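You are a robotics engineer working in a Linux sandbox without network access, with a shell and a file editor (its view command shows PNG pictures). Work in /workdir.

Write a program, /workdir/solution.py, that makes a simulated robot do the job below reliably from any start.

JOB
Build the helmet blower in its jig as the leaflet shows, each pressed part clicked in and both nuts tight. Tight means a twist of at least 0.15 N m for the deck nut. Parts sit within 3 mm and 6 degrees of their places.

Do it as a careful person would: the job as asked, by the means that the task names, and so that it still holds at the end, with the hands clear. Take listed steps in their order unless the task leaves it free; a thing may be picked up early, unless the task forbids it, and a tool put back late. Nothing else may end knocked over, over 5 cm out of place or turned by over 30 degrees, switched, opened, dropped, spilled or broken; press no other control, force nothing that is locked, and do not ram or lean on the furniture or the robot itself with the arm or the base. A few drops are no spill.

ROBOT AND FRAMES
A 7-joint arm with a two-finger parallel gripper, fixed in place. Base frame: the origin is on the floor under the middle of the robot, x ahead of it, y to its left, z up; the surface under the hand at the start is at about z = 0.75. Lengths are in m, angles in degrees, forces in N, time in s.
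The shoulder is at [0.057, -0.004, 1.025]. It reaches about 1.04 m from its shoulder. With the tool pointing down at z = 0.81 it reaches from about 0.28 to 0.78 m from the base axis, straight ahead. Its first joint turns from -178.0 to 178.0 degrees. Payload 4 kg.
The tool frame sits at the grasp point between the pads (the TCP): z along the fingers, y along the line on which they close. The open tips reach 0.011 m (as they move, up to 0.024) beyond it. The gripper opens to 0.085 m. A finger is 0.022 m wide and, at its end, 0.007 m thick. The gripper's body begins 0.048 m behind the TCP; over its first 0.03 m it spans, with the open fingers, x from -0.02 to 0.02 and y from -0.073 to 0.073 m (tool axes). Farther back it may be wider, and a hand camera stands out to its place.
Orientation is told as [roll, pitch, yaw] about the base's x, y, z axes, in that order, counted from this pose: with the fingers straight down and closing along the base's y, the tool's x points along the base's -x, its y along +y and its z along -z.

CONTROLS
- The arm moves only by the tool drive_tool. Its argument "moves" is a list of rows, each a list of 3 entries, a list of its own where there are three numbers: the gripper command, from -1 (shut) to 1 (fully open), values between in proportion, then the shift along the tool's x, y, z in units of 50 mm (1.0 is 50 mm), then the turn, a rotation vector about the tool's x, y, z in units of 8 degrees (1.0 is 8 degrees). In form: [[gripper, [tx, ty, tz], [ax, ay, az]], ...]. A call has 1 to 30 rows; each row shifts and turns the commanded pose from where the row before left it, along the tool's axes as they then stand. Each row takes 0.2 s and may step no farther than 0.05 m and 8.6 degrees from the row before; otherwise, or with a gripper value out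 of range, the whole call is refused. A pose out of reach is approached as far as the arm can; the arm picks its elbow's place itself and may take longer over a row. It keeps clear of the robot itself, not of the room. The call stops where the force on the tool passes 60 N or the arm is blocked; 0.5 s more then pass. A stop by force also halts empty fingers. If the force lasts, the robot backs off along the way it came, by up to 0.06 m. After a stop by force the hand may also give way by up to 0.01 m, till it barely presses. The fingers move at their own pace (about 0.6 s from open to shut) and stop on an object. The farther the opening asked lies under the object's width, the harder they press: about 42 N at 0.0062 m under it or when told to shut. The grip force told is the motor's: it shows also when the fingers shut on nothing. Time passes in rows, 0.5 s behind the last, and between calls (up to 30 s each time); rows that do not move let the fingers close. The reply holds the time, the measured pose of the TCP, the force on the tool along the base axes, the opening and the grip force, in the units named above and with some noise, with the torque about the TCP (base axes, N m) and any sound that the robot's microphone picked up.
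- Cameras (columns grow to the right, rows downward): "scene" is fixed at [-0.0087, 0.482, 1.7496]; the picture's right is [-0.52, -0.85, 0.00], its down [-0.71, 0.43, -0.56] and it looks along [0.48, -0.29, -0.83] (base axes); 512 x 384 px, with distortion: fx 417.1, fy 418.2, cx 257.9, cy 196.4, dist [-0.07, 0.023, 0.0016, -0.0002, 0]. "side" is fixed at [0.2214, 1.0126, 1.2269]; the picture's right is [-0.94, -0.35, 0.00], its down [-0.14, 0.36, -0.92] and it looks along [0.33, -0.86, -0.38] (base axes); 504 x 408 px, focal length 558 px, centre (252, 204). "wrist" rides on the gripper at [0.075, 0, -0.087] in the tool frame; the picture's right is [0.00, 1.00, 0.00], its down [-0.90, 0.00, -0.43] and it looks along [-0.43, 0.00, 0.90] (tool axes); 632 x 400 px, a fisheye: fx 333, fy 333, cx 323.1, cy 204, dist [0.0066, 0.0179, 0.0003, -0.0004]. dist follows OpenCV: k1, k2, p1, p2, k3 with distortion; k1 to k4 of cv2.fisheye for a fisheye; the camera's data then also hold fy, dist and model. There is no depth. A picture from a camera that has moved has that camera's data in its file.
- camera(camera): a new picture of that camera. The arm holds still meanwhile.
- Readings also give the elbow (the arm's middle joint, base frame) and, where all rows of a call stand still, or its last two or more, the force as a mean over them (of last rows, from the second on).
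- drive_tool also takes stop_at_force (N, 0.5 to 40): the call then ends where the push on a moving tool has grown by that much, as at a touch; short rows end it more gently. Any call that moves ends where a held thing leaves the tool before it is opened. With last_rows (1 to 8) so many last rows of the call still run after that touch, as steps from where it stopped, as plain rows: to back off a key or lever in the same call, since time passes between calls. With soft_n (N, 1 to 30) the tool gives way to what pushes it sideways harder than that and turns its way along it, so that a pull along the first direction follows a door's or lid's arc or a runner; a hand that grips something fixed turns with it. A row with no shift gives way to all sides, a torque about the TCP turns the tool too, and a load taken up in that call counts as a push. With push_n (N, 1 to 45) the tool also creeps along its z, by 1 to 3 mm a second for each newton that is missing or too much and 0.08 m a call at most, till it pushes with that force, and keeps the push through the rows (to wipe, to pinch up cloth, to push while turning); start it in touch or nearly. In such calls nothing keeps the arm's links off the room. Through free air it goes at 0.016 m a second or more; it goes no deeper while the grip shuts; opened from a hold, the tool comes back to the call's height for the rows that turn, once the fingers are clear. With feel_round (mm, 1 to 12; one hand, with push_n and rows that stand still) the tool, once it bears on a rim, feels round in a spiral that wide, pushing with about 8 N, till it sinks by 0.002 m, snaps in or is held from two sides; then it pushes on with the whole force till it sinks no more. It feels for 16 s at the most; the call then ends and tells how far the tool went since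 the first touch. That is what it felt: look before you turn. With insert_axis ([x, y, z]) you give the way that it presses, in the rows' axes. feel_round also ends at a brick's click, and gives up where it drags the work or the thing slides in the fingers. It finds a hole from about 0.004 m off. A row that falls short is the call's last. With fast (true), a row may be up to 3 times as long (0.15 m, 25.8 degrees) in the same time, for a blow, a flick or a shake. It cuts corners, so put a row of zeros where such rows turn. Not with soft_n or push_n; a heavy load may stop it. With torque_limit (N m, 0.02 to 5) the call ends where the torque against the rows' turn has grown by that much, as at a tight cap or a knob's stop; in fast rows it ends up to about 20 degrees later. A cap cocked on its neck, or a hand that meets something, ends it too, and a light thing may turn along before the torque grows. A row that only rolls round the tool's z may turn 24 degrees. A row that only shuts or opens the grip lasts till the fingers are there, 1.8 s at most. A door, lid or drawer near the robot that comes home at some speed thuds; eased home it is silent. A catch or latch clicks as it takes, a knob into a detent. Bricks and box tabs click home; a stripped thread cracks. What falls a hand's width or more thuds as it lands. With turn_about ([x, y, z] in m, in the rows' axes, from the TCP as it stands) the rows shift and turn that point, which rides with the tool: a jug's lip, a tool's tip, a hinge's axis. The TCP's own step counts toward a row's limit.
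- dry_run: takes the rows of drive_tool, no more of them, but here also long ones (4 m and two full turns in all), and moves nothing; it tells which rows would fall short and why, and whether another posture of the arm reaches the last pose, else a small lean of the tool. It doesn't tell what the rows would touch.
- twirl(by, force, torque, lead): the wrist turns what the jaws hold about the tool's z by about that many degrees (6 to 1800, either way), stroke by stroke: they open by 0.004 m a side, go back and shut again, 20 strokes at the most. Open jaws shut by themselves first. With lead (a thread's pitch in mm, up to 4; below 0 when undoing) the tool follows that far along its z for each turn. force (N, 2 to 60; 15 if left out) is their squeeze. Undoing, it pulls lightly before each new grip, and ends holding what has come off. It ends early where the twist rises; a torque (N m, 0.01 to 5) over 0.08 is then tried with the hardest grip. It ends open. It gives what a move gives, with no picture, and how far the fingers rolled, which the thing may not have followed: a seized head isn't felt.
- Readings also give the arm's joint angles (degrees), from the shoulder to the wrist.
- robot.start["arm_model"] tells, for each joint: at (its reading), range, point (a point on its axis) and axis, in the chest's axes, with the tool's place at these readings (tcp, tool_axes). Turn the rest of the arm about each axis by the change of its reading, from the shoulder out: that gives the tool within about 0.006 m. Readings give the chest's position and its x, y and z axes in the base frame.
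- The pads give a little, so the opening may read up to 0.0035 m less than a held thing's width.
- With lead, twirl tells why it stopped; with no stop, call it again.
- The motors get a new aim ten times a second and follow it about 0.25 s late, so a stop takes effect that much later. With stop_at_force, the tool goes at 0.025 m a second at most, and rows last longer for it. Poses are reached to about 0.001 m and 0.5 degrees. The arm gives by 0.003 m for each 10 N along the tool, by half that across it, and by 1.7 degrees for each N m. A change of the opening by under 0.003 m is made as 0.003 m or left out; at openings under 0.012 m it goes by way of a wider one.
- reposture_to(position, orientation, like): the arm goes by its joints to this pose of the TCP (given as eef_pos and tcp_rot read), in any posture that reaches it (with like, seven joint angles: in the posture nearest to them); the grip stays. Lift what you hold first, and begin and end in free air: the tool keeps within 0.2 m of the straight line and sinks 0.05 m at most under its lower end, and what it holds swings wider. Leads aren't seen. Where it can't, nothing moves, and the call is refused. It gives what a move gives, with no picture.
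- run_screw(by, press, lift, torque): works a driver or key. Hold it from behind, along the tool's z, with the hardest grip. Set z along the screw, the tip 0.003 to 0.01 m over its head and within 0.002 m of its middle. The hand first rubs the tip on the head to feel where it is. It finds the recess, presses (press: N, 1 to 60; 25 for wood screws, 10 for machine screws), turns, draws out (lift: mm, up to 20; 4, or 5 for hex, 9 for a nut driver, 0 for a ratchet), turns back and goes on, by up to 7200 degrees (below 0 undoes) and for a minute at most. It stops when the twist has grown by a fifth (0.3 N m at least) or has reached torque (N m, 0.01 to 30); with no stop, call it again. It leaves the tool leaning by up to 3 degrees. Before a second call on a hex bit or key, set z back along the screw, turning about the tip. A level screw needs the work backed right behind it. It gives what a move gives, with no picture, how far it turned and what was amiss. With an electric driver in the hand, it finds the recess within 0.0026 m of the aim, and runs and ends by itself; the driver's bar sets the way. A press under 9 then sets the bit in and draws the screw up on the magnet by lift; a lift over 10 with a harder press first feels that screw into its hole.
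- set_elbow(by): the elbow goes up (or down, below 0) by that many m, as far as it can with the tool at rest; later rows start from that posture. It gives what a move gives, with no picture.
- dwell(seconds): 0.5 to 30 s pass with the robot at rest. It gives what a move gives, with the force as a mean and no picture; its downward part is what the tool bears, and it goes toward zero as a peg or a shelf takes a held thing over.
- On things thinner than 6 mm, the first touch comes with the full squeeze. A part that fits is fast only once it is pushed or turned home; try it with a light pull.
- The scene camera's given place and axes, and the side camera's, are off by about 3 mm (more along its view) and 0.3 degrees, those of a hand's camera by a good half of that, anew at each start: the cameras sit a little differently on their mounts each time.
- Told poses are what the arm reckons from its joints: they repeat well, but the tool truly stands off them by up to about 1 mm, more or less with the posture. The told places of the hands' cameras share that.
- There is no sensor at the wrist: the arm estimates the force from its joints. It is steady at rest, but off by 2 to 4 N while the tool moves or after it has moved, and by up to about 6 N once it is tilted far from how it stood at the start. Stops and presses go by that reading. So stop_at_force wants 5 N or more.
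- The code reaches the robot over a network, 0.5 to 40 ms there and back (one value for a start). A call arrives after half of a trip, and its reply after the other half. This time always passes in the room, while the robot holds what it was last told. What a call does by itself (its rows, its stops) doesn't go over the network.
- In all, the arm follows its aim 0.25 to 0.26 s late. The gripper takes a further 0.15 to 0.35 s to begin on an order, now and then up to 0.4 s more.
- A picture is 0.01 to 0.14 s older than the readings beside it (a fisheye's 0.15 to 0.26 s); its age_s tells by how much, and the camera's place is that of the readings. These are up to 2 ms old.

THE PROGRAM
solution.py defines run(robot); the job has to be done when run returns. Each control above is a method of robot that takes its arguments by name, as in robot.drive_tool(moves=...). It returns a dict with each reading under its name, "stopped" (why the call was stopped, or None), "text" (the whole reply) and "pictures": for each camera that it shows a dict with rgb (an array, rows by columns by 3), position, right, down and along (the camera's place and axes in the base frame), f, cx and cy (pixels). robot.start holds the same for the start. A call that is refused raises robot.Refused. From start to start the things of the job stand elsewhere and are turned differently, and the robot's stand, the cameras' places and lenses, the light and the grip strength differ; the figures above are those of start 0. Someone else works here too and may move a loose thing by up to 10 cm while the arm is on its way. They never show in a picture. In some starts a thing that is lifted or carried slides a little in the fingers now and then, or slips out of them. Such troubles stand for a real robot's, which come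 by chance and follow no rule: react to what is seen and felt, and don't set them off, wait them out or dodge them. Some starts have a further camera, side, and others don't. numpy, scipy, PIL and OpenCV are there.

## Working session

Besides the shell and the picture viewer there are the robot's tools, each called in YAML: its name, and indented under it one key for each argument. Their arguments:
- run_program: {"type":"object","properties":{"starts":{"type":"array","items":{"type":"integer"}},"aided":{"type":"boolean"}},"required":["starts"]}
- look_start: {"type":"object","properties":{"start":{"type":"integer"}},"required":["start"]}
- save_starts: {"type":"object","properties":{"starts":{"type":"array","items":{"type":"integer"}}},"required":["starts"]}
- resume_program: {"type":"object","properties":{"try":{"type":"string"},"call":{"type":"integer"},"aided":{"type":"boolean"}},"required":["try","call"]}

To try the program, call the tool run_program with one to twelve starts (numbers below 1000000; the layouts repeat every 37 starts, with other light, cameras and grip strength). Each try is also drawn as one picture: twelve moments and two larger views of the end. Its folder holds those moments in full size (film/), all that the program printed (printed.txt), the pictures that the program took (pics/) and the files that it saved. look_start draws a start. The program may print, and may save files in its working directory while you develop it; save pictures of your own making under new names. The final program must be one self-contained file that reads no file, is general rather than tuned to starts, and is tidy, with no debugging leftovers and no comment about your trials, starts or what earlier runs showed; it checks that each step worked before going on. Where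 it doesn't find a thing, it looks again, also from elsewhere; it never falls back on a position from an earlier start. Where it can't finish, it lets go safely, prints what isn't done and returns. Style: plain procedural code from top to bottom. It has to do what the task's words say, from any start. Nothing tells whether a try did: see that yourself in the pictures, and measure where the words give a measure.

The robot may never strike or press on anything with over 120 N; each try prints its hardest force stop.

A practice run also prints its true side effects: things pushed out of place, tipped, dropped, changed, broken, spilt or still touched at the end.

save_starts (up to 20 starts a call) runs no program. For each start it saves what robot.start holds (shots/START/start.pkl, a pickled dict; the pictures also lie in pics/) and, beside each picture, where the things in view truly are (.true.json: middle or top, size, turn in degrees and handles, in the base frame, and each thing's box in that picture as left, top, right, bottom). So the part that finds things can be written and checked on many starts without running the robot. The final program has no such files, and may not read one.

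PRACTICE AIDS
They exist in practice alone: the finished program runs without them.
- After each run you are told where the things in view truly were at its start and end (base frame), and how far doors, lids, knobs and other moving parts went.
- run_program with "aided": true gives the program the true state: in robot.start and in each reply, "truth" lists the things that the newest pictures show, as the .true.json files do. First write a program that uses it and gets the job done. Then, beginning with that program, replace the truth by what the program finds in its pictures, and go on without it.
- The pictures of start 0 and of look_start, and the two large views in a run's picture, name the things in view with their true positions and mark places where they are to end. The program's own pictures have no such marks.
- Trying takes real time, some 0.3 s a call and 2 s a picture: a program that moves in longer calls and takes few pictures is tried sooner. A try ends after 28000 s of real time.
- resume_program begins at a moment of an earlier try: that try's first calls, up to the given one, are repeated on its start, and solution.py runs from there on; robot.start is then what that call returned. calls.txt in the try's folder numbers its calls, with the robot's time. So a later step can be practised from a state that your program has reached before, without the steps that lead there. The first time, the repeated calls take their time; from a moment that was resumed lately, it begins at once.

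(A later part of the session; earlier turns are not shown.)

```bash
cd /workdir && cat src/30_arm.py src/47_detect.py
```

```text
# ---------------------------------------------------------------- the arm

# What the program knows: the last reading, the commanded pose and opening, the jig, the parts, what is held,
# and the catches heard to click in during this step less those heard to pop out.
S = types.SimpleNamespace()
DOWN = pose(R=np.diag([-1.0, 1.0, -1.0]))
GIVE = 0.55 * MM  # how far the tool stays behind its aim for each newton that it pushes with


class Trouble(Exception):
    """A step went wrong in a way that asks for a new look and another try."""


class Stuck(Exception):
    """The job can not go on."""


def take_reading(reply):
    S.reply = reply
    S.tool = pose(reply["eef_pos"], Rotation.from_euler("xyz", reply["tcp_rot"], degrees=True).as_matrix()) @ DOWN
    S.width = reply["gripper_width"]
    for line in reply["text"].splitlines():
        if line.startswith("heard"):
            S.clicks += line.count("snap") + line.count("click") - line.count("pop")
    return reply


def begin(robot):
    S.robot, S.clicks = robot, 0
    take_reading(robot.start)
    S.aim, S.opening = S.tool, WIDEST
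    arm = robot.start["arm_model"]
    point = np.array(arm["point"])
    S.shoulder = np.r_[point[0, :2], point[1, 2]] + robot.start["chest position"]
    S.upper_arm, S.forearm = norm(point[3] - point[1]), norm(point[5] - point[3])
    S.hand_length = norm(arm["tcp"] - point[5])
    S.mount = np.eye(4)
    S.jig, S.held, S.hold = None, None, None
    S.parts, S.mistaken, S.grasps_tried = [], [], []


def azimuth(p):
    return heading(p[:2] - S.shoulder[:2])


def lean_and_wrist(T):
    """A tool pose as its lean from straight down (a rotation vector) and the wrist's turn in degrees,
    which is 0 with the camera on the side away from the robot."""
    axis = np.cross(-UP, T[:3, 2])
    lean = unit(axis) * np.arctan2(norm(axis), -T[2, 2])
    level = Rotation.from_rotvec(-lean).apply(T[:3, 0])
    return lean, wrap(heading(level) - azimuth(T[:3, 3]))


def tool_at(p, wrist=0.0, lean=(0.0, 0.0, 0.0)):
    p = np.asarray(p, float)
    return twist(np.r_[p, lean]) @ turn("z", azimuth(p) + wrist + 180) @ DOWN


def strain(T):
    """0 for an easy pose of the arm, growing toward its limits, infinite beyond them."""
    to_wrist = T[:3, 3] - S.hand_length * T[:3, 2] - S.shoulder
    d, flat = norm(to_wrist), norm(to_wrist[:2])
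    longest = S.upper_arm + S.forearm - 0.012
    if not 0.29 < d < longest or flat < 0.22:
        return np.inf
    droop = np.arccos((S.forearm ** 2 + d * d - S.upper_arm ** 2) / (2 * S.forearm * d))
    slope = np.arctan2(to_wrist[2], flat) - droop
    bend = angle_between(np.r_[to_wrist[:2] / flat * np.cos(slope), np.sin(slope)], T[:3, 2])
    lean, wrist = lean_and_wrist(T)
    widest = 165 - 0.8 * np.degrees(norm(lean))
    if bend > 110 or abs(wrist) > widest:
        return np.inf
    return (wrist / widest) ** 4 + max(0.0, d - longest + 0.02) / 0.02 + max(0.0, bend - 95) / 15


def between(a, b, step, spin):
    """Poses from a to b: a straight line, with the wrist turning the way that its joint allows."""
    (lean_a, wrist_a), (lean_b, wrist_b) = lean_and_wrist(a), lean_and_wrist(b)
    if abs(wrist_a - wrist_b) > 340:
        wrist_b = wrist_a + wrap(wrist_b - wrist_a)
    yaw_a = azimuth(a[:3, 3]) + wrist_a
    yaw = wrap(azimuth(b[:3, 3]) - azimuth(a[:3, 3])) + wrist_b - wrist_a
    whole = np.degrees(norm(lean_b - lean_a)) + abs(yaw)
    n = max(1, int(np.ceil(max(norm(b[:3, 3] - a[:3, 3]) / step, whole / spin))))
    return [twist(np.r_[a[:3, 3] + f * (b[:3, 3] - a[:3, 3]), lean_a + f * (lean_b - lean_a)])
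            @ turn("z", yaw_a + f * yaw + 180) @ DOWN for f in np.arange(1, n + 1) / n]


def row(step=np.eye(4)):
    v = untwist(step)
    return [float(np.clip(2 * S.opening / WIDEST - 1, -1, 1)), (v[:3] / 0.05).tolist(), (np.degrees(v[3:]) / 8).tolist()]


def drive(path, **options):
    """One call through these poses. Returns whether it ran to its end."""
    reply = take_reading(S.robot.drive_tool(moves=[row(inv(a) @ b) for a, b in zip([S.aim] + path, path)], **options))
    whole = not reply["stopped"] and "out of reach" not in reply["text"]
    if not whole:
        S.aim = S.tool
    elif "push_n" in options:
        S.aim = raised(S.tool, -GIVE * options["push_n"])
    else:
        S.aim = path[-1]
    return whole


def path_through(goals, step):
    path = [S.aim]
    for goal in goals:
        path += between(path[-1], goal, step, 8.0)
    return path[1:]


def on_aim():
    miss = untwist(inv(S.aim) @ S.tool)
    return norm(miss[:3]) < 0.0015 and norm(miss[3:]) < np.radians(0.9)


def move(*goals, step=0.045, settle=0):
    """Drives through the goals in turn, in free air. Returns whether the tool got there."""
    for _ in range(3):
        path = path_through(goals, step) + [goals[-1]] * settle
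        if not all(drive(path[i:i + 30]) for i in range(0, len(path), 30)):
            return False
        if not on_aim():
            drive([S.aim] * 2)
        if on_aim():
            S.aim = S.aim @ twist(0.25 * untwist(inv(S.aim) @ S.tool))
            return True
        log("miss", small(inv(S.aim) @ S.tool), S.reply["ft_force"])  #D
        S.aim, goals = S.tool, goals[-1:]
        if norm(S.reply["ft_force"]) > 9:
            break
    return False


def feel_toward(goal, force, step=0.0015):
    """Goes slowly toward the goal till something pushes back with that force. Returns whether something did."""
    path, way = path_through([goal], step) + [goal], unit(goal[:3, 3] - S.aim[:3, 3])
    met = not all(drive(path[i:i + 30], stop_at_force=force) for i in range(0, len(path), 30))
    if "row's line" in S.reply["text"]:
        S.aim = shift(*way * (way @ (S.tool - goal)[:3, 3])) @ goal
    return met


def push_down(force):
    """Aims under where the tool stands, so that the arm's own give makes about that push."""
    goal = raised(S.aim, over(S.aim) - GIVE * force)
    drive(path_through([goal], 0.003) + [goal] * 2)


def roll(degrees):
    """Turns the tool about its own axis."""
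    n = max(1, int(np.ceil(abs(degrees) / 23.9)))
    return drive([S.aim @ turn("z", degrees * k / n) for k in range(1, n + 1)])


def set_opening(opening):
    S.opening = min(max(opening, 0.0), WIDEST)
    drive([S.aim] * 3)


def raised(T, height):
    return shift(0, 0, height) @ T


def over(T):
    """How much higher than that pose the tool stands."""
    return S.tool[2, 3] - T[2, 3]


# ---------------------------------------------------------------- finding the parts

CELL = 1.5 * MM
LEVELS = np.r_[-6:33:3, 33:94:6] * MM
FIELD = np.dstack(np.meshgrid(np.arange(-0.66, 0.66, CELL), np.arange(-0.39, 0.27, CELL))).astype(np.float32)


def ground(points):
    """The height of the table, the mat or the blower under points in the jig's frame."""
    within = [section_distance(prism, points[..., 0], points[..., 1]) < 0 for prism in (BLOWER, MAT)]
    return np.select(within, [(DECK_TOP if named("deck").fixed else FLOOR) * MM, 0.0], MAT[2])


def settled(model, T):
    """The pose lowered onto the bench, and tipped over the mat's edge if it would not stay on it."""
    T = inv(S.jig) @ T
    middle = apply(T, model["weight"])
    beyond = np.abs(middle[:2]) - MAT[4:6]
    outward = np.sign(middle) * np.eye(3)[beyond.argmax()]
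    options = []
    for tip in np.arange(0, 38, 2) if 0 < beyond.max() < model["reach"] else [0]:
        tipped = twist(np.r_[middle, np.radians(tip) * np.cross(UP, outward)]) @ shift(*-middle) @ T
        skin = apply(tipped, model["skin"])
        options.append(raised(tipped, (ground(skin) - skin[:, 2]).max()))
    return S.jig @ min(options, key=lambda option: apply(option, model["weight"])[2])


def on_the_bench(kind, T):
    """Whether a part at that pose stands or lies level on the mat or the table."""
    lowest = apply(inv(S.jig) @ T, SHAPES[kind]["skin"])[:, 2].min()
    return lowest < 0.002 and angle_between(T[2, :3], level(kind, T)[2, :3]) < 4


def level(kind, T):
    """The pose turned about the part's middle by the least that makes it stand or lie level."""
    up = T[2, :3]
    if abs(up[2]) > 0.7 or KINDS[kind].spin >= 90:
        down_to = np.sign(up) * np.eye(3)[np.abs(up).argmax()]
    else:
        down_to = unit(up * [1, 1, 0])
    middle = shift(*SHAPES[kind]["middle"])
    return T @ middle @ twist(np.r_[0, 0, 0, unit(np.cross(down_to, up)) * np.radians(angle_between(up, down_to))]) @ inv(middle)


def hue_map(view, hue):
    """Where the view, rid of its colour cast, shows that hue, or no strong colour for None."""
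    if "hsv" not in view:
        rgb = cv2.GaussianBlur(np.asarray(view["rgb"], np.float32), (0, 0), 0.8)
        some = rgb[::6, ::6].reshape(-1, 3) + 1
        cast = np.median(some / some.mean(1, keepdims=True), 0)
        view["hsv"] = cv2.cvtColor(np.clip(rgb / cast, 0, 255).astype(np.uint8), cv2.COLOR_RGB2HSV)
    h, s, v = cv2.split(view["hsv"])
    if hue is None:
        return ((s < 85) | (v < 30)).astype(np.float32)
    return ((s > 55) & (v > 30)) * cv2.LUT(h, (np.abs(wrap(2.0 * np.arange(256) - hue)) < 12).astype(np.float32))


def finger_mask(view):
    """Where the picture is not taken up by the fingers."""
    free = np.zeros(view["image"].shape[:2], np.uint8)
    free[4:-4, 4:-4] = 1
    for T, prisms in view["hand"]:
        for x, y, z0, z1, hx, hy, _, _ in prisms:
            corners = list(itertools.product((x - hx, x + hx), (y - hy, y + hy), (z0, z1)))
            pixels = project(view, apply(inv(view["T"]) @ T, corners))
            cv2.fillConvexPoly(free, cv2.convexHull(pixels.astype(np.int32)), 0)
    return cv2.erode(free, np.ones((15, 15)))


def level_layer(views, height, measure):
    """The mean over the views of what measure makes of each, laid onto the plane that high over the mat."""
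    coarse = FIELD[3::8, 3::8] + 0.5 * CELL
    points = apply(S.jig, np.dstack([coarse, np.full(coarse.shape[:2], height)]))
    total, weights = 0.0, np.zeros(FIELD.shape[:2] + (1,), np.float32)
    for view in views:
        steep = unit(view["T"][:3, 3] - points)[..., 2]
        rows, columns = np.nonzero(steep > 0.68)
        if not len(rows):
            continue
        if "free" not in view:
            view["free"] = finger_mask(view)
        part = np.s_[rows.min():rows.max() + 1, columns.min():columns.max() + 1]
        pixels = cv2.resize(project(view, apply(inv(view["T"]), points[part])).astype(np.float32), None, fx=8, fy=8)
        weight = sample(view["free"], pixels) * cv2.resize(np.clip(5 * (steep[part] - 0.68), 0, 1), None, fx=8, fy=8)
        values = measure(view, pixels) * weight[..., None].astype(np.float32)
        if np.isscalar(total):
            total = np.zeros(FIELD.shape[:2] + values.shape[2:], np.float32)
        part = np.s_[8 * rows.min():8 * rows.max() + 8, 8 * columns.min():8 * columns.max() + 8]
        total[part] += values
        weights[part] += weight[..., None]
    return total / (weights + 0.2)


def edge_directions(view, pixels):
    """The edges as vectors at twice the angle of their normals, of length 1 where they are clear."""
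    flat = cv2.GaussianBlur(sample(view["image"], pixels), (0, 0), 0.6)
    gx, gy = (cv2.Sobel(flat, -1, *order, scale=0.125) for order in ((1, 0), (0, 1)))
    add = np.ones((1, 3), np.float32)
    a, b = cv2.transform(gx * gx - gy * gy, add), cv2.transform(2 * gx * gy, add)
    scale = 1 / (cv2.magnitude(a, b) + 2 + 2 * view["grain"] ** 2)
    return cv2.merge([a * scale, b * scale])


def resting_poses(kind, rests):
    """The kind's poses on a level floor, at all its different yaws, with its middle over the origin."""
    model, spin = SHAPES[kind], KINDS[kind].spin
    for rest in rests:
        skin = apply(rest, model["skin"] - model["middle"])
        period = spin if abs(rest[2, 2]) > 0.5 else 180 if KINDS[kind].flips else 360
        count = int(np.ceil(np.radians(period) * norm(skin[:, :2]).max() / max(3 * MM, model["reach"] / 22)))
        for yaw in np.arange(max(count, 1)) * period / max(count, 1):
            yield yaw, shift(0, 0, -skin[:, 2].min()) @ turn("z", yaw) @ rest @ shift(*-model["middle"])


def likely_poses(kind, rests, edges, allowed, number):
    """The places among the allowed cells where level edges lie as this kind's would, best first."""
    model, cells = SHAPES[kind], np.flatnonzero(allowed)
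    best, which, poses = np.zeros(len(cells), np.float32), np.zeros(len(cells), int), list(resting_poses(kind, rests))
    spots = FIELD.reshape(-1, 2)[cells]
    sunk = np.digitize(section_distance(MAT, *spots.T), [1 * MM, 10 * MM])
    for k, (yaw, T) in enumerate(poses):
        points, tangents = visible_edges(model, apply(inv(T), (0, 0, 0.3)))
        points, tangents = apply(T, points), tangents @ T[:3, :3].T
        level = np.flatnonzero(np.abs(tangents[:, 2]) < 0.5)
        along = np.abs(tangents[level] @ turn("z", yaw)[:3, 0]) > 0.7
        sums, alive = np.zeros((2, len(cells)), np.float32), np.arange(len(cells))
        for n in range(24):
            for k_sum, group in enumerate((level[along], level[~along])):
                i = group[int(n * 0.618 % 1 * len(group))]
                x, y = np.round(points[i, :2] / CELL).astype(int)
                layers = np.abs(LEVELS[:, None] - points[i, 2] + [0, 3 * MM, 6 * MM]).argmin(0) * allowed.size
                found = edges.take(cells[alive] + layers[sunk[alive]] + y * FIELD.shape[1] + x, mode="clip").view(np.int8)
                double = 2 * np.radians(heading(tangents[i]))
                sums[k_sum] -= found[::2] * np.float32(np.cos(double) / 127) + found[1::2] * np.float32(np.sin(double) / 127)
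            score = (sums.min(0) + sums.mean(0)) / (2 * n + 2)
            if n in (3, 9):
                alive, sums = alive[score > 0.08], sums[:, score > 0.08]
        better = score > best[alive]
        best[alive[better]], which[alive[better]] = score[better], k
    out = []
    while len(out) < number and len(cells) and best.max() > 0.12:
        i = best.argmax()
        out.append((best[i], S.jig @ shift(*spots[i]) @ poses[which[i]][1]))
        best[norm(spots - spots[i]) < 0.012] = 0
    return out


def views_of(point, views, blockers, most=4):
    """The nearest views that show the point."""
    seen = [view for view in views if in_sight(view, point[None], blockers)[0]]
    return sorted(seen, key=lambda view: norm(view["T"][:3, 3] - point))[:most]


def colour_share(kind, T, views, blockers):
    model, seen = SHAPES[kind], []
    points = apply(T, model["skin"] + 1.5 * MM * unit(model["middle"] - model["skin"]))
    for view in views:
        pixels = project(view, apply(inv(view["T"]), points))[None]
        seen += list(sample(hue_map(view, KINDS[kind].hue), pixels)[0][in_sight(view, points, blockers)])
    return np.mean(seen) if seen else 0.0


def look_alikes(kind, T):
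    """The pose and those that are easily taken for it."""
    body = shift(0, 0, SHAPES[kind]["solids"][0][2:4].mean())
    others = {"deck": [turn("z", 180)], "timer": [turn("z", 90)]}.get(kind, [])
    if kind in ("timer", "motor") and T[2, 2] < 0.99:
        others += [INVERTED] + [INVERTED @ other for other in others]
    return [T] + [T @ body @ other @ inv(body) for other in others]


def ways_to_rest(model, T):
    """How a thing could rest about where T puts it: by the mat's edge on the mat, beside it or across the edge."""
    outward = np.sign(apply(inv(S.jig) @ T, model["middle"])[:2])
    rests = []
    for nudge in (0, -3 * MM, 3 * MM):
        move_by = S.jig[:3, :2] @ (nudge * outward)
        rest = shift(*-move_by) @ settled(model, shift(*move_by) @ T)
        if all(norm(untwist(inv(rest) @ other) * [100, 100, 100, 2, 2, 2]) > 0.2 for other in rests):
            rests.append(rest)
    return rests


def examine(kind, guess, views):
    """Fits a kind near a guessed resting pose: (how well it is borne out, pose)."""
    model = SHAPES[kind]
    blockers = blockers_near(apply(guess, model["middle"]))
    views = views_of(apply(settled(model, guess), model["middle"]) + 0.3 * model["reach"] * UP, views, blockers)
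    best = (0.0, guess)
    for start in [rest for T in look_alikes(kind, guess) for rest in ways_to_rest(model, T)]:
        start = best_match(model, [start], views, grid(3 * MM, 0.75 * MM), blockers)[0][1]
        T, share = fit(model, start, views, leeway((4, 4, 1.5), (4, 4, 8)), blockers, (4, 3, 2, 1.5))
        best = max(best, (share, T), key=lambda item: item[0])
    return best[0] * min(1.0, colour_share(kind, best[1], views, blockers) / 0.5), best[1]


def free_cells(reach):
    """Where on the bench the middle of a thing could be that reaches at least that far to all sides."""
    coarse = FIELD[1::4, 1::4]
    free = (np.abs(coarse[..., 0]) < 0.58) & (coarse[..., 1] > -0.31) & (coarse[..., 1] < 0.18)
    for T, model in things() + [(S.jig @ T, model) for T, model in BENCH[2:]]:
        near = free & (norm(coarse - apply(inv(S.jig) @ T, model["middle"])[:2]) < model["reach"] + reach)
        points = apply(S.jig, np.c_[coarse[near], np.full(near.sum(), 0.003)])
        filled = [np.r_[prism[:7], 0] for prism in model["room"]]
        free[near] = ~hidden(filled, apply(inv(T), points), apply(inv(T), S.jig[:3, 3] + 100 * UP), reach)
    return cv2.resize(free.astype(np.uint8), None, fx=4, fy=4, interpolation=cv2.INTER_NEAREST) > 0


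def mistaken(kind, T):
    """Whether something at that pose was taken for the kind before, and a closer look said no."""
    return any(kind == other and norm(apply(T, SHAPES[kind]["middle"]) - spot) < 0.005 for other, spot in S.mistaken)


def find_parts(views, enough=0.4):
    """Looks in the views for every part whose place is not known."""
    edges = np.array([(127 * cv2.GaussianBlur(level_layer(views, z, edge_directions), (0, 0), 0.7)).astype(np.int8)
                      for z in LEVELS])
    strength = norm(edges[5] / 127).astype(np.float32)

    @functools.lru_cache(maxsize=1)
    def colour(hue):
        return level_layer(views, 0.012, lambda view, pixels: sample(hue_map(view, hue), pixels)[..., None])

    for kind, traits in KINDS.items():
        for rests in traits.rests:
            wanted = [part for part in S.parts if part.kind == kind and part.T is None]
            if not wanted:
                break
            model = SHAPES[kind]
            width = int(2 * min(model["reach"], 0.03) / CELL) | 1
            busy = cv2.blur(strength, (width, width))
            allowed = free_cells(0.003) & (cv2.blur(colour(traits.hue), (width, width)) > (0.4 if traits.hue is None else 0.06))
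            allowed[::2, ::2] = allowed[1::2, 1::2] = False
            guesses = likely_poses(kind, rests, edges.view(np.int16), allowed & (busy > 0.05), len(wanted) + 9)
            found = []
            for _, T in guesses:
                if sum(share > 0.52 for share, _ in found) < len(wanted):
                    found.append(examine(kind, T, views))
            debug(kind, guesses, found)  #D
            for share, T in sorted(found, key=lambda item: -item[0]):
                if wanted and share > enough and not mistaken(kind, T) and gap(apply(T, model["skin"]), things()) > -0.003:
                    wanted.pop(0).T = T
```

```bash
cd /workdir && cat src/20_models.py src/50_travel.py; cat dev/core.py dev/w_log.py dev/w_goon.py
```

```text
# ---------------------------------------------------------------- the parts (mm, z up from the foot)

def strokes(corners, copies=1):
    """The lines through these corners, repeated round the z axis."""
    lines = []
    for k in range(copies):
        c = apply(turn("z", 360 / copies * k), corners)
        lines += list(zip(c, c[1:]))
    return lines


FAN_BLADES = strokes([(9, 3.1, 1.4), (27.1, 3.1, 1.4), (27.1, -3.1, 9.9), (9, -3.1, 9.9)], 7)
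GUARD_RIBS = [line for y in (-1.7, 1.7) for line in strokes(
    [(25.6 * np.cos(a), y, 18.8 + 16.2 * np.sin(a)) for a in np.radians([10, 30, 45, 60, 75])], 8)]
FILTER_PANELS = strokes([(6.2, -30, 6), (6.2, 30, 6), (6.2, 30, 42), (6.2, -30, 42), (6.2, -30, 6)], 2)

CORNERS = [(70, 47), (-70, 47), (70, -47), (-70, -47)]
STUDS = [(52, 0), (-52, 0)]
SLOTS = [(71, 0), (-71, 0)]
TIMER_AT, CUTOUT_AT = (30, -44), (-30, -44)
FLOOR, RIM, DECK_TOP = 4.0, 18.0, 62.0

SHAPES = {
    "base": shape([box(170, 124.2, 0, RIM, corner=12.5, wall=3.3), rod(37, FLOOR, 11.8, wall=3.3),
                   box(27.8, 25.8, FLOOR, 11.8, TIMER_AT, wall=2.55), box(29.7, 19.8, FLOOR, 11.8, CUTOUT_AT, wall=2.55)]
                  + [box(17.9, 75.8, FLOOR, 16, at, wall=2.55) for at in SLOTS]
                  + [rod(5.5, FLOOR, 71, at) for at in STUDS]
                  + [box(101.5, 9.6, 0, 11.6, (0, y)) for y in (-65.7, 65.7)]
                  + [box(9.6, 31.8, 0, 11.6, (x, 0)) for x in (-90.7, 90.7)],
                  plain=[box(169, 123, 0, FLOOR, corner=12.5)], step=3.5),
    "motor": shape([rod(29.2, 0, 28), rod(5, 28, 41.5)], step=1.5),
    "fan": shape([rod(18, 0, 20.3)], lines=FAN_BLADES, plain=[rod(16, 20, 21.5)], bulk=[rod(54.5, 0.5, 10.5)], step=1.5),
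    "filter": shape([box(11.8, 69.5, 0, 47.7)], lines=FILTER_PANELS),
    "timer": shape([box(21.4, 19.6, 0, 39.8), rod(5.8, 39.8, 68.8)], step=1.5),
    "cutout": shape([box(23.4, 13.6, 0, 27.7)], step=1.5),
    "deck": shape([box(170.3, 124.2, 0, 44, corner=12.6), rod(50, 44, 59, wall=4.1)]
                  + [rod(6.6, 44, 53, at) for at in CORNERS],
                  holes=[rod(6.2, 0, 44, at) for at in STUDS] + [rod(6.6, 0, 44, TIMER_AT), rod(31, 0, 44)], step=3.0),
    "nut": shape([rod(22, 0, 12)], holes=[rod(5.2, 0, 12), rod(5.2, 0, 0)], step=1.2),
    "wheel": shape([rod(22.9, 0, 10.2)], holes=[rod(19.9, 0, 13.7)], plain=[rod(19.5, 10, 13.6)], step=1.2),
    "heater": shape([rod(41.5, 0, 30, wall=6.2)], step=1.5),
    "duct": shape([rod(57, 0, 90, wall=3.25)]),
    "guard": shape([rod(56.6, 7.7, 18.8, wall=7), rod(49.4, 0, 7.7, wall=3.4)], lines=GUARD_RIBS,
                   plain=[rod(43.4, 2, 17, wall=0.9)], bulk=[rod(48, 18, 27), rod(36, 27, 33), rod(20, 33, 36.5)], step=1.5),
    "prop": shape([rod(13.1, 0, 71), rod(17.6, 75.5, 80.4)], holes=[rod(10, 0, 85.2)],
                  plain=[rod(13, 71, 82), rod(9.5, 82, 85)], step=1.5),
}

# Each kind's hue (degrees; None for greys), the turn about its axis after which it looks the same (0: any),
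# whether it is the same upside down, and the ways it may rest: the usual ones, then those after a fall.
UPRIGHT, FLAT, EDGE, INVERTED = np.eye(4), turn("y", 90) @ turn("z", 90), turn("y", 90), turn("y", 180)
KINDS = {name: types.SimpleNamespace(hue=hue, spin=spin, flips=flips, rests=rests) for name, hue, spin, flips, *rests in (
    ("deck", None, 360, False, [UPRIGHT]),
    ("duct", 185, 0, True, [UPRIGHT, FLAT]),
    ("prop", 46, 0, False, [UPRIGHT], [FLAT]),
    ("filter", None, 180, True, [UPRIGHT, EDGE], [FLAT]),
    ("heater", None, 0, True, [UPRIGHT], [FLAT]),
    ("guard", None, 45, False, [UPRIGHT]),
    ("fan", None, 360 / 7, False, [UPRIGHT], [INVERTED]),
    ("timer", 221, 180, False, [UPRIGHT, FLAT, EDGE]),
    ("cutout", 1, 180, True, [UPRIGHT, FLAT, EDGE]),
    ("wheel", 24, 0, False, [UPRIGHT], [FLAT, INVERTED]),
    ("motor", None, 0, False, [UPRIGHT, FLAT]),
    ("nut", None, 0, True, [UPRIGHT], [FLAT]))}

# The bench round the jig, in the jig's frame: x along the mat, y away from the robot, z up from the mat.
MAT, BLOWER = box(882, 165, -6, 0), box(162, 116, 0, DECK_TOP, corner=9)
FILTER_STANDS = shape([box(17.6, 75.8, 0, 9.5, (x, 40), wall=2.5) for x in (135, 180)], step=5)
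BENCH = [(np.eye(4), shape([MAT], plain=[box(1250, 460, -40, -6, (0, -95)), box(1250, 500, -40, -12, (0, 385))], step=5)),
         (np.eye(4), FILTER_STANDS),
         (shift(-0.408, 0.102, -0.006) @ turn("x", -30), shape([box(430, 10, 0, 310, (0, 5))], step=20)),
         (np.eye(4), shape([rod(76, -10, 52, (205, 158)), box(50, 60, -10, 22, (265, 150)),
                            box(100, 180, -10, 4, (330, 185)), box(230, 180, -10, 12, (530, 200)),
                            rod(290, -10, 290, (215, 385)), box(150, 200, -10, 140, (-75, 390)),
                            box(260, 260, -10, 200, (540, 410))], step=20))]


# ---------------------------------------------------------------- the hand (tool frame)

WIDEST = 0.085
CAMERA_AT = np.array([0.075, 0.0, -0.087])


def fingertip(opening):
    """How far the tips stand out beyond the TCP at this opening."""
    return np.sqrt(0.0575 ** 2 - (opening / 2 - 0.0057) ** 2) - 0.033


def link(a, b, width, thickness):
    d = b - a
    return (shift(0, *a * MM) @ turn("x", -np.degrees(np.arctan2(*d))),
            [box(width, thickness, -0.3 * thickness, norm(d) + 0.3 * thickness)])


def fingers(opening):
    """The two finger linkages as (pose, prisms)."""
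    half, tip = opening / MM / 2, fingertip(opening) / MM
    root, pivot = np.array([13.2, -77.5]), np.array([half + 7.5, tip - 44.5])
    swing = np.arctan2(37, 44) - np.arctan2(*(pivot - root))
    outer = pivot + [18, -6.5]
    crank = np.array([30.6, -83.5]) + 31.7 * np.array([np.cos(swing - 0.12), np.sin(swing - 0.12)])
    out = [(np.eye(4), [box(22, 7, tip - 37.5, tip, (0, s * (half + 3.5))) for s in (1, -1)]
            + [box(15, 7, tip - 42, tip - 10, (0, s * (half + 10))) for s in (1, -1)])]
    for m in (np.array([1, 1]), np.array([-1, 1])):
        out += [link(m * pivot, m * outer, 27, 12), link(m * root, m * pivot, 39, 12), link(m * outer, m * crank, 27, 11)]
    return out


HAND_BODY = [(np.eye(4), [box(28, 40, -100, -49), box(32, 80, -100, -62), rod(76, -140, -100),
                          box(24, 30, -122, -83, (-41, 0)), box(50, 96, -166, -141, (55, 0)), rod(92, -320, -140)]),
             (pose(CAMERA_AT) @ turn("y", -25.5), [box(28, 28, -27, 1)])]


def surface(bodies, step):
    """Points on the sides and lower ends of the hand's prisms."""
    out = []
    for T, prisms in bodies:
        for p in prisms:
            xy = np.vstack([outline(p, 0.0, step)[0], p[:2] + (p[4:6] - 0.3 * p[6]) * [(1, 1), (1, -1), (-1, 1), (-1, -1)]])
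            out += [apply(T, np.c_[xy, np.full(len(xy), z)]) for z in np.linspace(p[2], p[3], 2 + int((p[3] - p[2]) / step))]
            for inset in np.arange(step, min(p[4:6]), step):
                xy = outline(p, inset, step)[0]
                out.append(apply(T, np.c_[xy, np.full(len(xy), p[3])]))
    return np.vstack(out)


@functools.lru_cache(maxsize=None)
def hand_points(opening_mm):
    linkage = fingers(opening_mm * MM)
    return np.vstack([surface(linkage[:1], 3 * MM), surface(linkage[1:], 6 * MM), surface(HAND_BODY, 10 * MM)])


# ---------------------------------------------------------------- keeping clear of things

def surroundings(skip=(), bench=True):
    bodies = things(skip)
    return bodies + [(S.jig @ T, model) for T, model in BENCH] if bench and S.jig is not None else bodies


def gap(points, bodies, most=0.03):
    """The least distance of the points from the bodies, counted up to most."""
    for T, model in bodies:
        near = points[norm(points - apply(T, model["middle"])) < model["reach"] + most]
        local = apply(inv(T), near)
        for prism in model["room"]:
            close = ((local[:, 2] < prism[3] + most) & (np.abs(local[:, 0] - prism[0]) < prism[4] + most)
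                     & (np.abs(local[:, 1] - prism[1]) < prism[5] + most))
            if close.any():
                most = min(most, distance([prism], local[close]).min())
        if most < 0:
            break
    return most


def carried_points():
    """Points on the hand and on what it holds, in the tool frame."""
    points = hand_points(round(S.width / MM / 2) * 2)[::3]
    if S.held is not None:
        points = np.vstack([points, apply(S.hold, SHAPES[S.held.kind]["skin"])])
    return points


def within_reach(T):
    """The pose drawn toward the robot as far as the arm's length requires."""
    to_wrist = T[:3, 3] - S.hand_length * T[:3, 2] - S.shoulder
    excess = norm(to_wrist[:2]) - np.sqrt((S.upper_arm + S.forearm - 0.014) ** 2 - to_wrist[2] ** 2)
    return shift(*(-max(excess, 0) * unit(to_wrist[:2]))) @ T


def way_to(goal, berth):
    """Waypoints to the goal: straight up, across at the lowest height that clears everything, and straight down."""
    points, bodies = carried_points(), surroundings()
    start = S.aim
    across = norm(goal[:2, 3] - start[:2, 3])
    room = berth + min(0.025, 0.004 + 0.3 * (across + 0.1 * norm(untwist(inv(start) @ goal)[3:])))
    lowest = min(start[2, 3], goal[2, 3])
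    if S.held is None and across > 0.1:
        lowest = max(lowest, BENCH_HEIGHT + 0.135)
    for height in np.arange(min(lowest, 1.19), 1.2, 0.015):
        a, b = (within_reach(raised(T, height - T[2, 3])) if height > T[2, 3] else T for T in (start, goal))
        if all(gap(apply(T, points), bodies, room) >= room for T in [a] + between(a, b, 0.02, 12.0)):
            break
    return [T for T, end in ((a, start), (b, goal)) if T is not end] + [goal]


def travel(goal, settle=2, berth=0.0):
    for _ in range(2):
        if move(*way_to(goal, berth), settle=settle):
            return
        if "out of reach" not in S.reply["text"]:
            break
        unwind(goal[:3, 3])
    raise Trouble("the arm did not get where it was sent")


def camera_pose(target, far, R):
    """The pose with the tool turned as R from which the camera looks straight at the target from that far."""
    R = R[:3, :3]
    return pose(target - R @ (CAMERA_AT + far * unit(np.array([-0.43, 0.0, 0.9]))), R)


def unwind(p):
    """Brings the arm into its plain posture, elbow up and wrist in mid range, high over the bench's front."""
    move(within_reach(raised(S.aim, max(0.0, 1.1 - S.aim[2, 3]))))
    side = azimuth(p)
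    for far, height in ((0.42, 1.1), (0.36, 1.15), (0.48, 1.2)):
        goal = np.r_[S.shoulder[:2] + far * unit(p[:2] - S.shoulder[:2]), height]
        try:
            take_reading(S.robot.reposture_to(position=goal.tolist(), orientation=[0.0, 0.0, float(wrap(side + 180))],
                                              like=[float(side), 15, 0, 80, 0, 85, 0]))
            S.aim = S.tool
            return
        except S.robot.Refused:
            continue
import glob,sys,time
sys.path.insert(0,'/workdir/dev')
for f in sorted(glob.glob('/workdir/src/*.py')): exec(compile(open(f).read(),f,'exec'))
import geo,json,pickle
def truth(s):
    th={}
    for f in glob.glob(f'/workdir/shots/{s%37}/pics/*.true.json'):
        for t in json.load(open(f))['things']: th[(t['name'],tuple(t['centre']))]=t
    return list(th.values())
def true_jig(s):
    l=[t for t in truth(s) if t['name']=='liner prop']; c=np.mean([t['centre'] for t in l],0)
    return pose([*c[:2],0.756])@turn('z',l[0]['yaw'])@shift(0.35333,-0.02467,0)
def fake(s):
    begin(types.SimpleNamespace(start=geo.start(s)))
exec(open('/workdir/dev/data.py').read())
def load_state(run,call):
    s=int(run.split('start')[-1]); fake(s if s<40 else s%37)
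    vars(S).update(pickle.load(open(f'/workdir/runs/{run}/state{call}.pkl','rb')))
exec(open('/workdir/dev/w_fmt.py').read())
def log(*a): print(*a)
# dev wrapper: logs calls and prints to log.txt, keeps the pose and opening of each look
import sys, time, pickle, traceback, builtins
np.set_printoptions(precision=2, suppress=True, linewidth=200)
_run=run
class Spy:
    def __init__(s,r): s.r=r; s.start=r.start; s.Refused=r.Refused; s.n=0; s.looks=[]; s.f=open('calls_full.txt','w'); s.truth=r.start.get('truth')
    def __getattr__(s,name):
        def call(**kw):
            r=getattr(s.r,name)(**kw); s.n+=1
            if 'truth' in r: s.truth=r['truth']
            k={a:(b if a!='moves' else len(b)) for a,b in kw.items()}
            known=('t','eef_pos','tcp_rot','ft_force','wrist_torque','gripper_width','grip_force','joint angles')
            extra=[l for l in r.get('text','').split('\n') if l.split(':')[0] not in known+('elbow','chest position','chest axes',"joints allow a turn about the tool's z of")]
            s.f.write(f"{s.n} {name} {k} "+' '.join(str(r[a]) for a in known if a in r)+' | '+' ; '.join(extra)[:500]+'\n'); s.f.flush()
            if name=='camera' and kw['camera']=='wrist':
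                s.looks.append(dict(call=s.n,time=S.reply['t'],tool=S.tool,width=S.width,mount=S.mount,jig=S.jig,hold=S.hold,held=S.held and S.held.name,parts=[dict(vars(p)) for p in S.parts],truth=s.truth)); pickle.dump(s.looks,open('looks.pkl','wb'))
            return r
        return call
def log(*a): builtins.print(f"[{S.robot.n} {S.reply['t']:.0f}s {time.time()-T0:.0f}r]",*a,file=LOG,flush=True)
def run(robot):
    global LOG,T0
    T0=time.time(); LOG=open('log.txt','w')
    try: _run(Spy(robot))
    except BaseException: traceback.print_exc(file=LOG); LOG.flush(); builtins.print(traceback.format_exc()[-400:])
builtins_print=print
def print(*a): log('PRINT',*a)
```

```bash
cd /workdir && ls runs | tail -15; ls runs/022_start199 | head -40; grep -n "prop 1" runs/022_start199/log.txt | head; tail -40 runs/022_start199/log.txt | cut -c1-260
```

```text
021_start159
021_start163
021_start177
022_start184
022_start192
022_start195
022_start196
022_start199
022_start200
022_start201
022_start202
022_start203
022_start205
022_start206
022_start214
calls.txt
calls_full.txt
film
film.png
log.txt
looks.pkl
pics
printed.txt
solution.py
state114.pkl
state138.pkl
state175.pkl
state214.pkl
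state256.pkl
state38.pkl
state381.pkl
state497.pkl
state521.pkl
state550.pkl
state579.pkl
state608.pkl
state64.pkl
state93.pkl
241:[608 1125s 1872r] CHECKPOINT prop 1 peakMB 241
243:[614 1134s 1886r] inspect prop 1 0.63 (-335.3,9.1,0.0 yaw-0.0 tilt0.0) moved [0.4 0.1 0.9 0.0 -0.3 -0.0] T(0.2,1.3,1.0 z[0.756, 0.841] tilt0 yaw-90.0)
244:[614 1134s 1886r] plan prop 1 seat c2.8 w18 tipz67.4 m5/5 lean0/0 wrist4/0
258:[646 1203s 1996r] PRINT Trying again: the prop 1 does not sit right
259:[646 1203s 1996r] TROUBLE the prop 1 does not sit right None
262:[660 1231s 2031r] inspect prop 1 0.17 (71.1,37.5,119.3 yaw150.0 tilt146.7) moved [4.4 -6.1 57.3 -16.6 145.8 -4.8] T(-2.9,32.4,75.9 z[0.753, 0.776] tilt89 yaw-93.0)
272:[678 1277s 2086r] inspect prop 1 0.52 (117.0,66.5,8.7 yaw-87.2 tilt90.0) moved [-0.5 1.0 0.4 0.4 0.5 0.0] T(0.2,0.9,0.9 z[0.753, 0.776] tilt89 yaw-93.0)
273:[678 1277s 2116r] plan prop 1 None
274:[678 1277s 2116r] PRINT Stopped: the prop 1 can not be gripped where it is
275:[678 1277s 2116r] STUCK the prop 1 can not be gripped where it is
[600 1111s 1849r] pressed 0 -0.2 [0.4 0.5 0.2 -0.0 0.4 -0.3] [-1.9, -4.4, 15.8] 0 T(-0.1,-0.2,-0.4 z[0.901, 0.938] tilt0 yaw-45.0)
[606 1122s 1865r] touched -0.1 [1.4, -2.4, 2.2]
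[607 1124s 1870r] poked 28 -0.3 [0.2 0.4 0.3 0.2 0.2 -0.2] [0.3, -3.1, 8.7] False 1 [] T(-0.6,-0.1,0.8 z[0.9, 0.937] tilt0 yaw-45.0)
[608 1125s 1872r] CHECKPOINT prop 1 peakMB 241
[614 1134s 1886r] measure 0.53(-335.8,9.3,0.0 yaw-0.0 tilt0.4) 0.63(-335.3,9.1,0.0 yaw-0.0 tilt0.0)
[614 1134s 1886r] inspect prop 1 0.63 (-335.3,9.1,0.0 yaw-0.0 tilt0.0) moved [0.4 0.1 0.9 0.0 -0.3 -0.0] T(0.2,1.3,1.0 z[0.756, 0.841] tilt0 yaw-90.0)
[614 1134s 1886r] plan prop 1 seat c2.8 w18 tipz67.4 m5/5 lean0/0 wrist4/0
[616 1138s 1891r] hover 0.64 [-0.3 0.2 -0.0 -0.0 0.0 0.0] T(0.5,1.7,1.0 z[0.756, 0.841] tilt0 yaw-90.0)
[619 1143s 1895r] grip 17.6 of 17.6 18.5 [-0.4 0.5 0.6 -0.3 0.2 -0.1]
[624 1151s 1906r] host 0.8 [-1.5 -0.5 0.0 -0.0 -0.0 -0.2] 0.43
[625 1152s 1907r] lined [-0.4 -0.2 -0.0 0.2 0.0 0.1] T(0.9,-0.3,0.1 z[0.832, 0.917] tilt0 yaw-151.0)
[626 1154s 1910r] entered 9.8 of 9.0 [0.1 -0.3 -9.8 0.2 0.0 0.1] [0.9, -2.1, 1.1] 0 T(1.3,-0.2,0.5 z[0.828, 0.913] tilt0 yaw-151.0)
[628 1156s 1916r] leaned 9.9 [0.7, -1.9, 1.3] 0
[629 1174s 1963r] felt 6.3 [0.5 2.5 -6.3 0.2 0.6 0.5] ['chest position: [-0.0002, -0.0001, 1.0249]', 'chest axes: [[1.0, 0.0, 0.0001], [0.0, 1.0, 0.0], [-0.0001, 0.0, 1.0]]'] 0 T(2.2,-1.0,-3.0 z[0.828, 0.913] tilt1 yaw-147.0)
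[630 1175s 1966r] pressed 0 6.4 [1.1 2.8 -6.4 0.3 0.6 0.5] [0.5, -0.2, 16.0] 0 T(2.8,-0.3,-2.9 z[0.828, 0.913] tilt2 yaw-147.0)
[634 1180s 1974r] miss [-1.8 1.0 0.1 -0.1 -0.5 -0.4] [1.1, -1.8, 0.4]
[638 1188s 1982r] touched -23.3 [1.3, -1.8, -0.1]
[639 1190s 1984r] poked 28 -27.1 [0.4 0.7 27.1 -0.2 -0.1 -0.0] [1.4, -1.7, 0.4] False 0 [] T(21.0,47.7,96.7 z[0.753, 0.776] tilt89 yaw-93.0)
[643 1199s 1992r] touched -29.2 [0.5, -2.4, 1.4]
[644 1200s 1993r] poked 40 -32.1 [0.5 -0.0 32.1 -0.2 -0.1 -0.0] [0.7, -2.3, 1.3] False 0 [] T(21.0,47.7,96.7 z[0.753, 0.776] tilt89 yaw-93.0)
[646 1203s 1996r] PRINT Trying again: the prop 1 does not sit right
[646 1203s 1996r] TROUBLE the prop 1 does not sit right None
[660 1231s 2031r] measure 0.12(67.9,50.8,62.8 yaw-45.3 tilt1.4) 0.14(68.2,49.6,62.0 yaw-45.3 tilt0.0)
[660 1231s 2031r] measure 0.17(71.1,37.5,119.3 yaw150.0 tilt146.7) 0.11(87.7,20.7,142.4 yaw147.6 tilt180.0) 0.10(88.0,20.7,147.0 yaw147.6 tilt180.0) 0.17(86.6,20.5,85.0 yaw147.6 tilt180.0)
[660 1231s 2031r] inspect prop 1 0.17 (71.1,37.5,119.3 yaw150.0 tilt146.7) moved [4.4 -6.1 57.3 -16.6 145.8 -4.8] T(-2.9,32.4,75.9 z[0.753, 0.776] tilt89 yaw-93.0)
[663 1244s 2043r] revisit 454.2
[665 1248s 2047r] revisit 457.1
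[667 1251s 2052r] revisit 460.5
[669 1255s 2056r] revisit 463.0
[671 1258s 2061r] revisit 466.0
[673 1262s 2065r] revisit 469.0
[673 1262s 2068r] find prop 0.17/0.07 0.17/0.21 0.14/0.00 0.13/0.24
[673 1262s 2069r] find prop 0.57/0.51(120.6,-3.8,7.4 yaw92.7 tilt89.7) 0.48/0.59(117.5,66.9,7.7 yaw-87.7 tilt89.6)
[678 1277s 2086r] measure 0.41(117.3,66.6,9.7 yaw-87.5 tilt90.4) 0.52(117.0,66.5,8.7 yaw-87.2 tilt90.0)
[678 1277s 2086r] inspect prop 1 0.52 (117.0,66.5,8.7 yaw-87.2 tilt90.0) moved [-0.5 1.0 0.4 0.4 0.5 0.0] T(0.2,0.9,0.9 z[0.753, 0.776] tilt89 yaw-93.0)
[678 1277s 2116r] plan prop 1 None
[678 1277s 2116r] PRINT Stopped: the prop 1 can not be gripped where it is
[678 1277s 2116r] STUCK the prop 1 can not be gripped where it is
[683 1312s 2142r] PRINT Not done: prop 1, prop 2, prop 3, prop 4
[683 1312s 2142r] FINISHED ['prop 1', 'prop 2', 'prop 3', 'prop 4']
```

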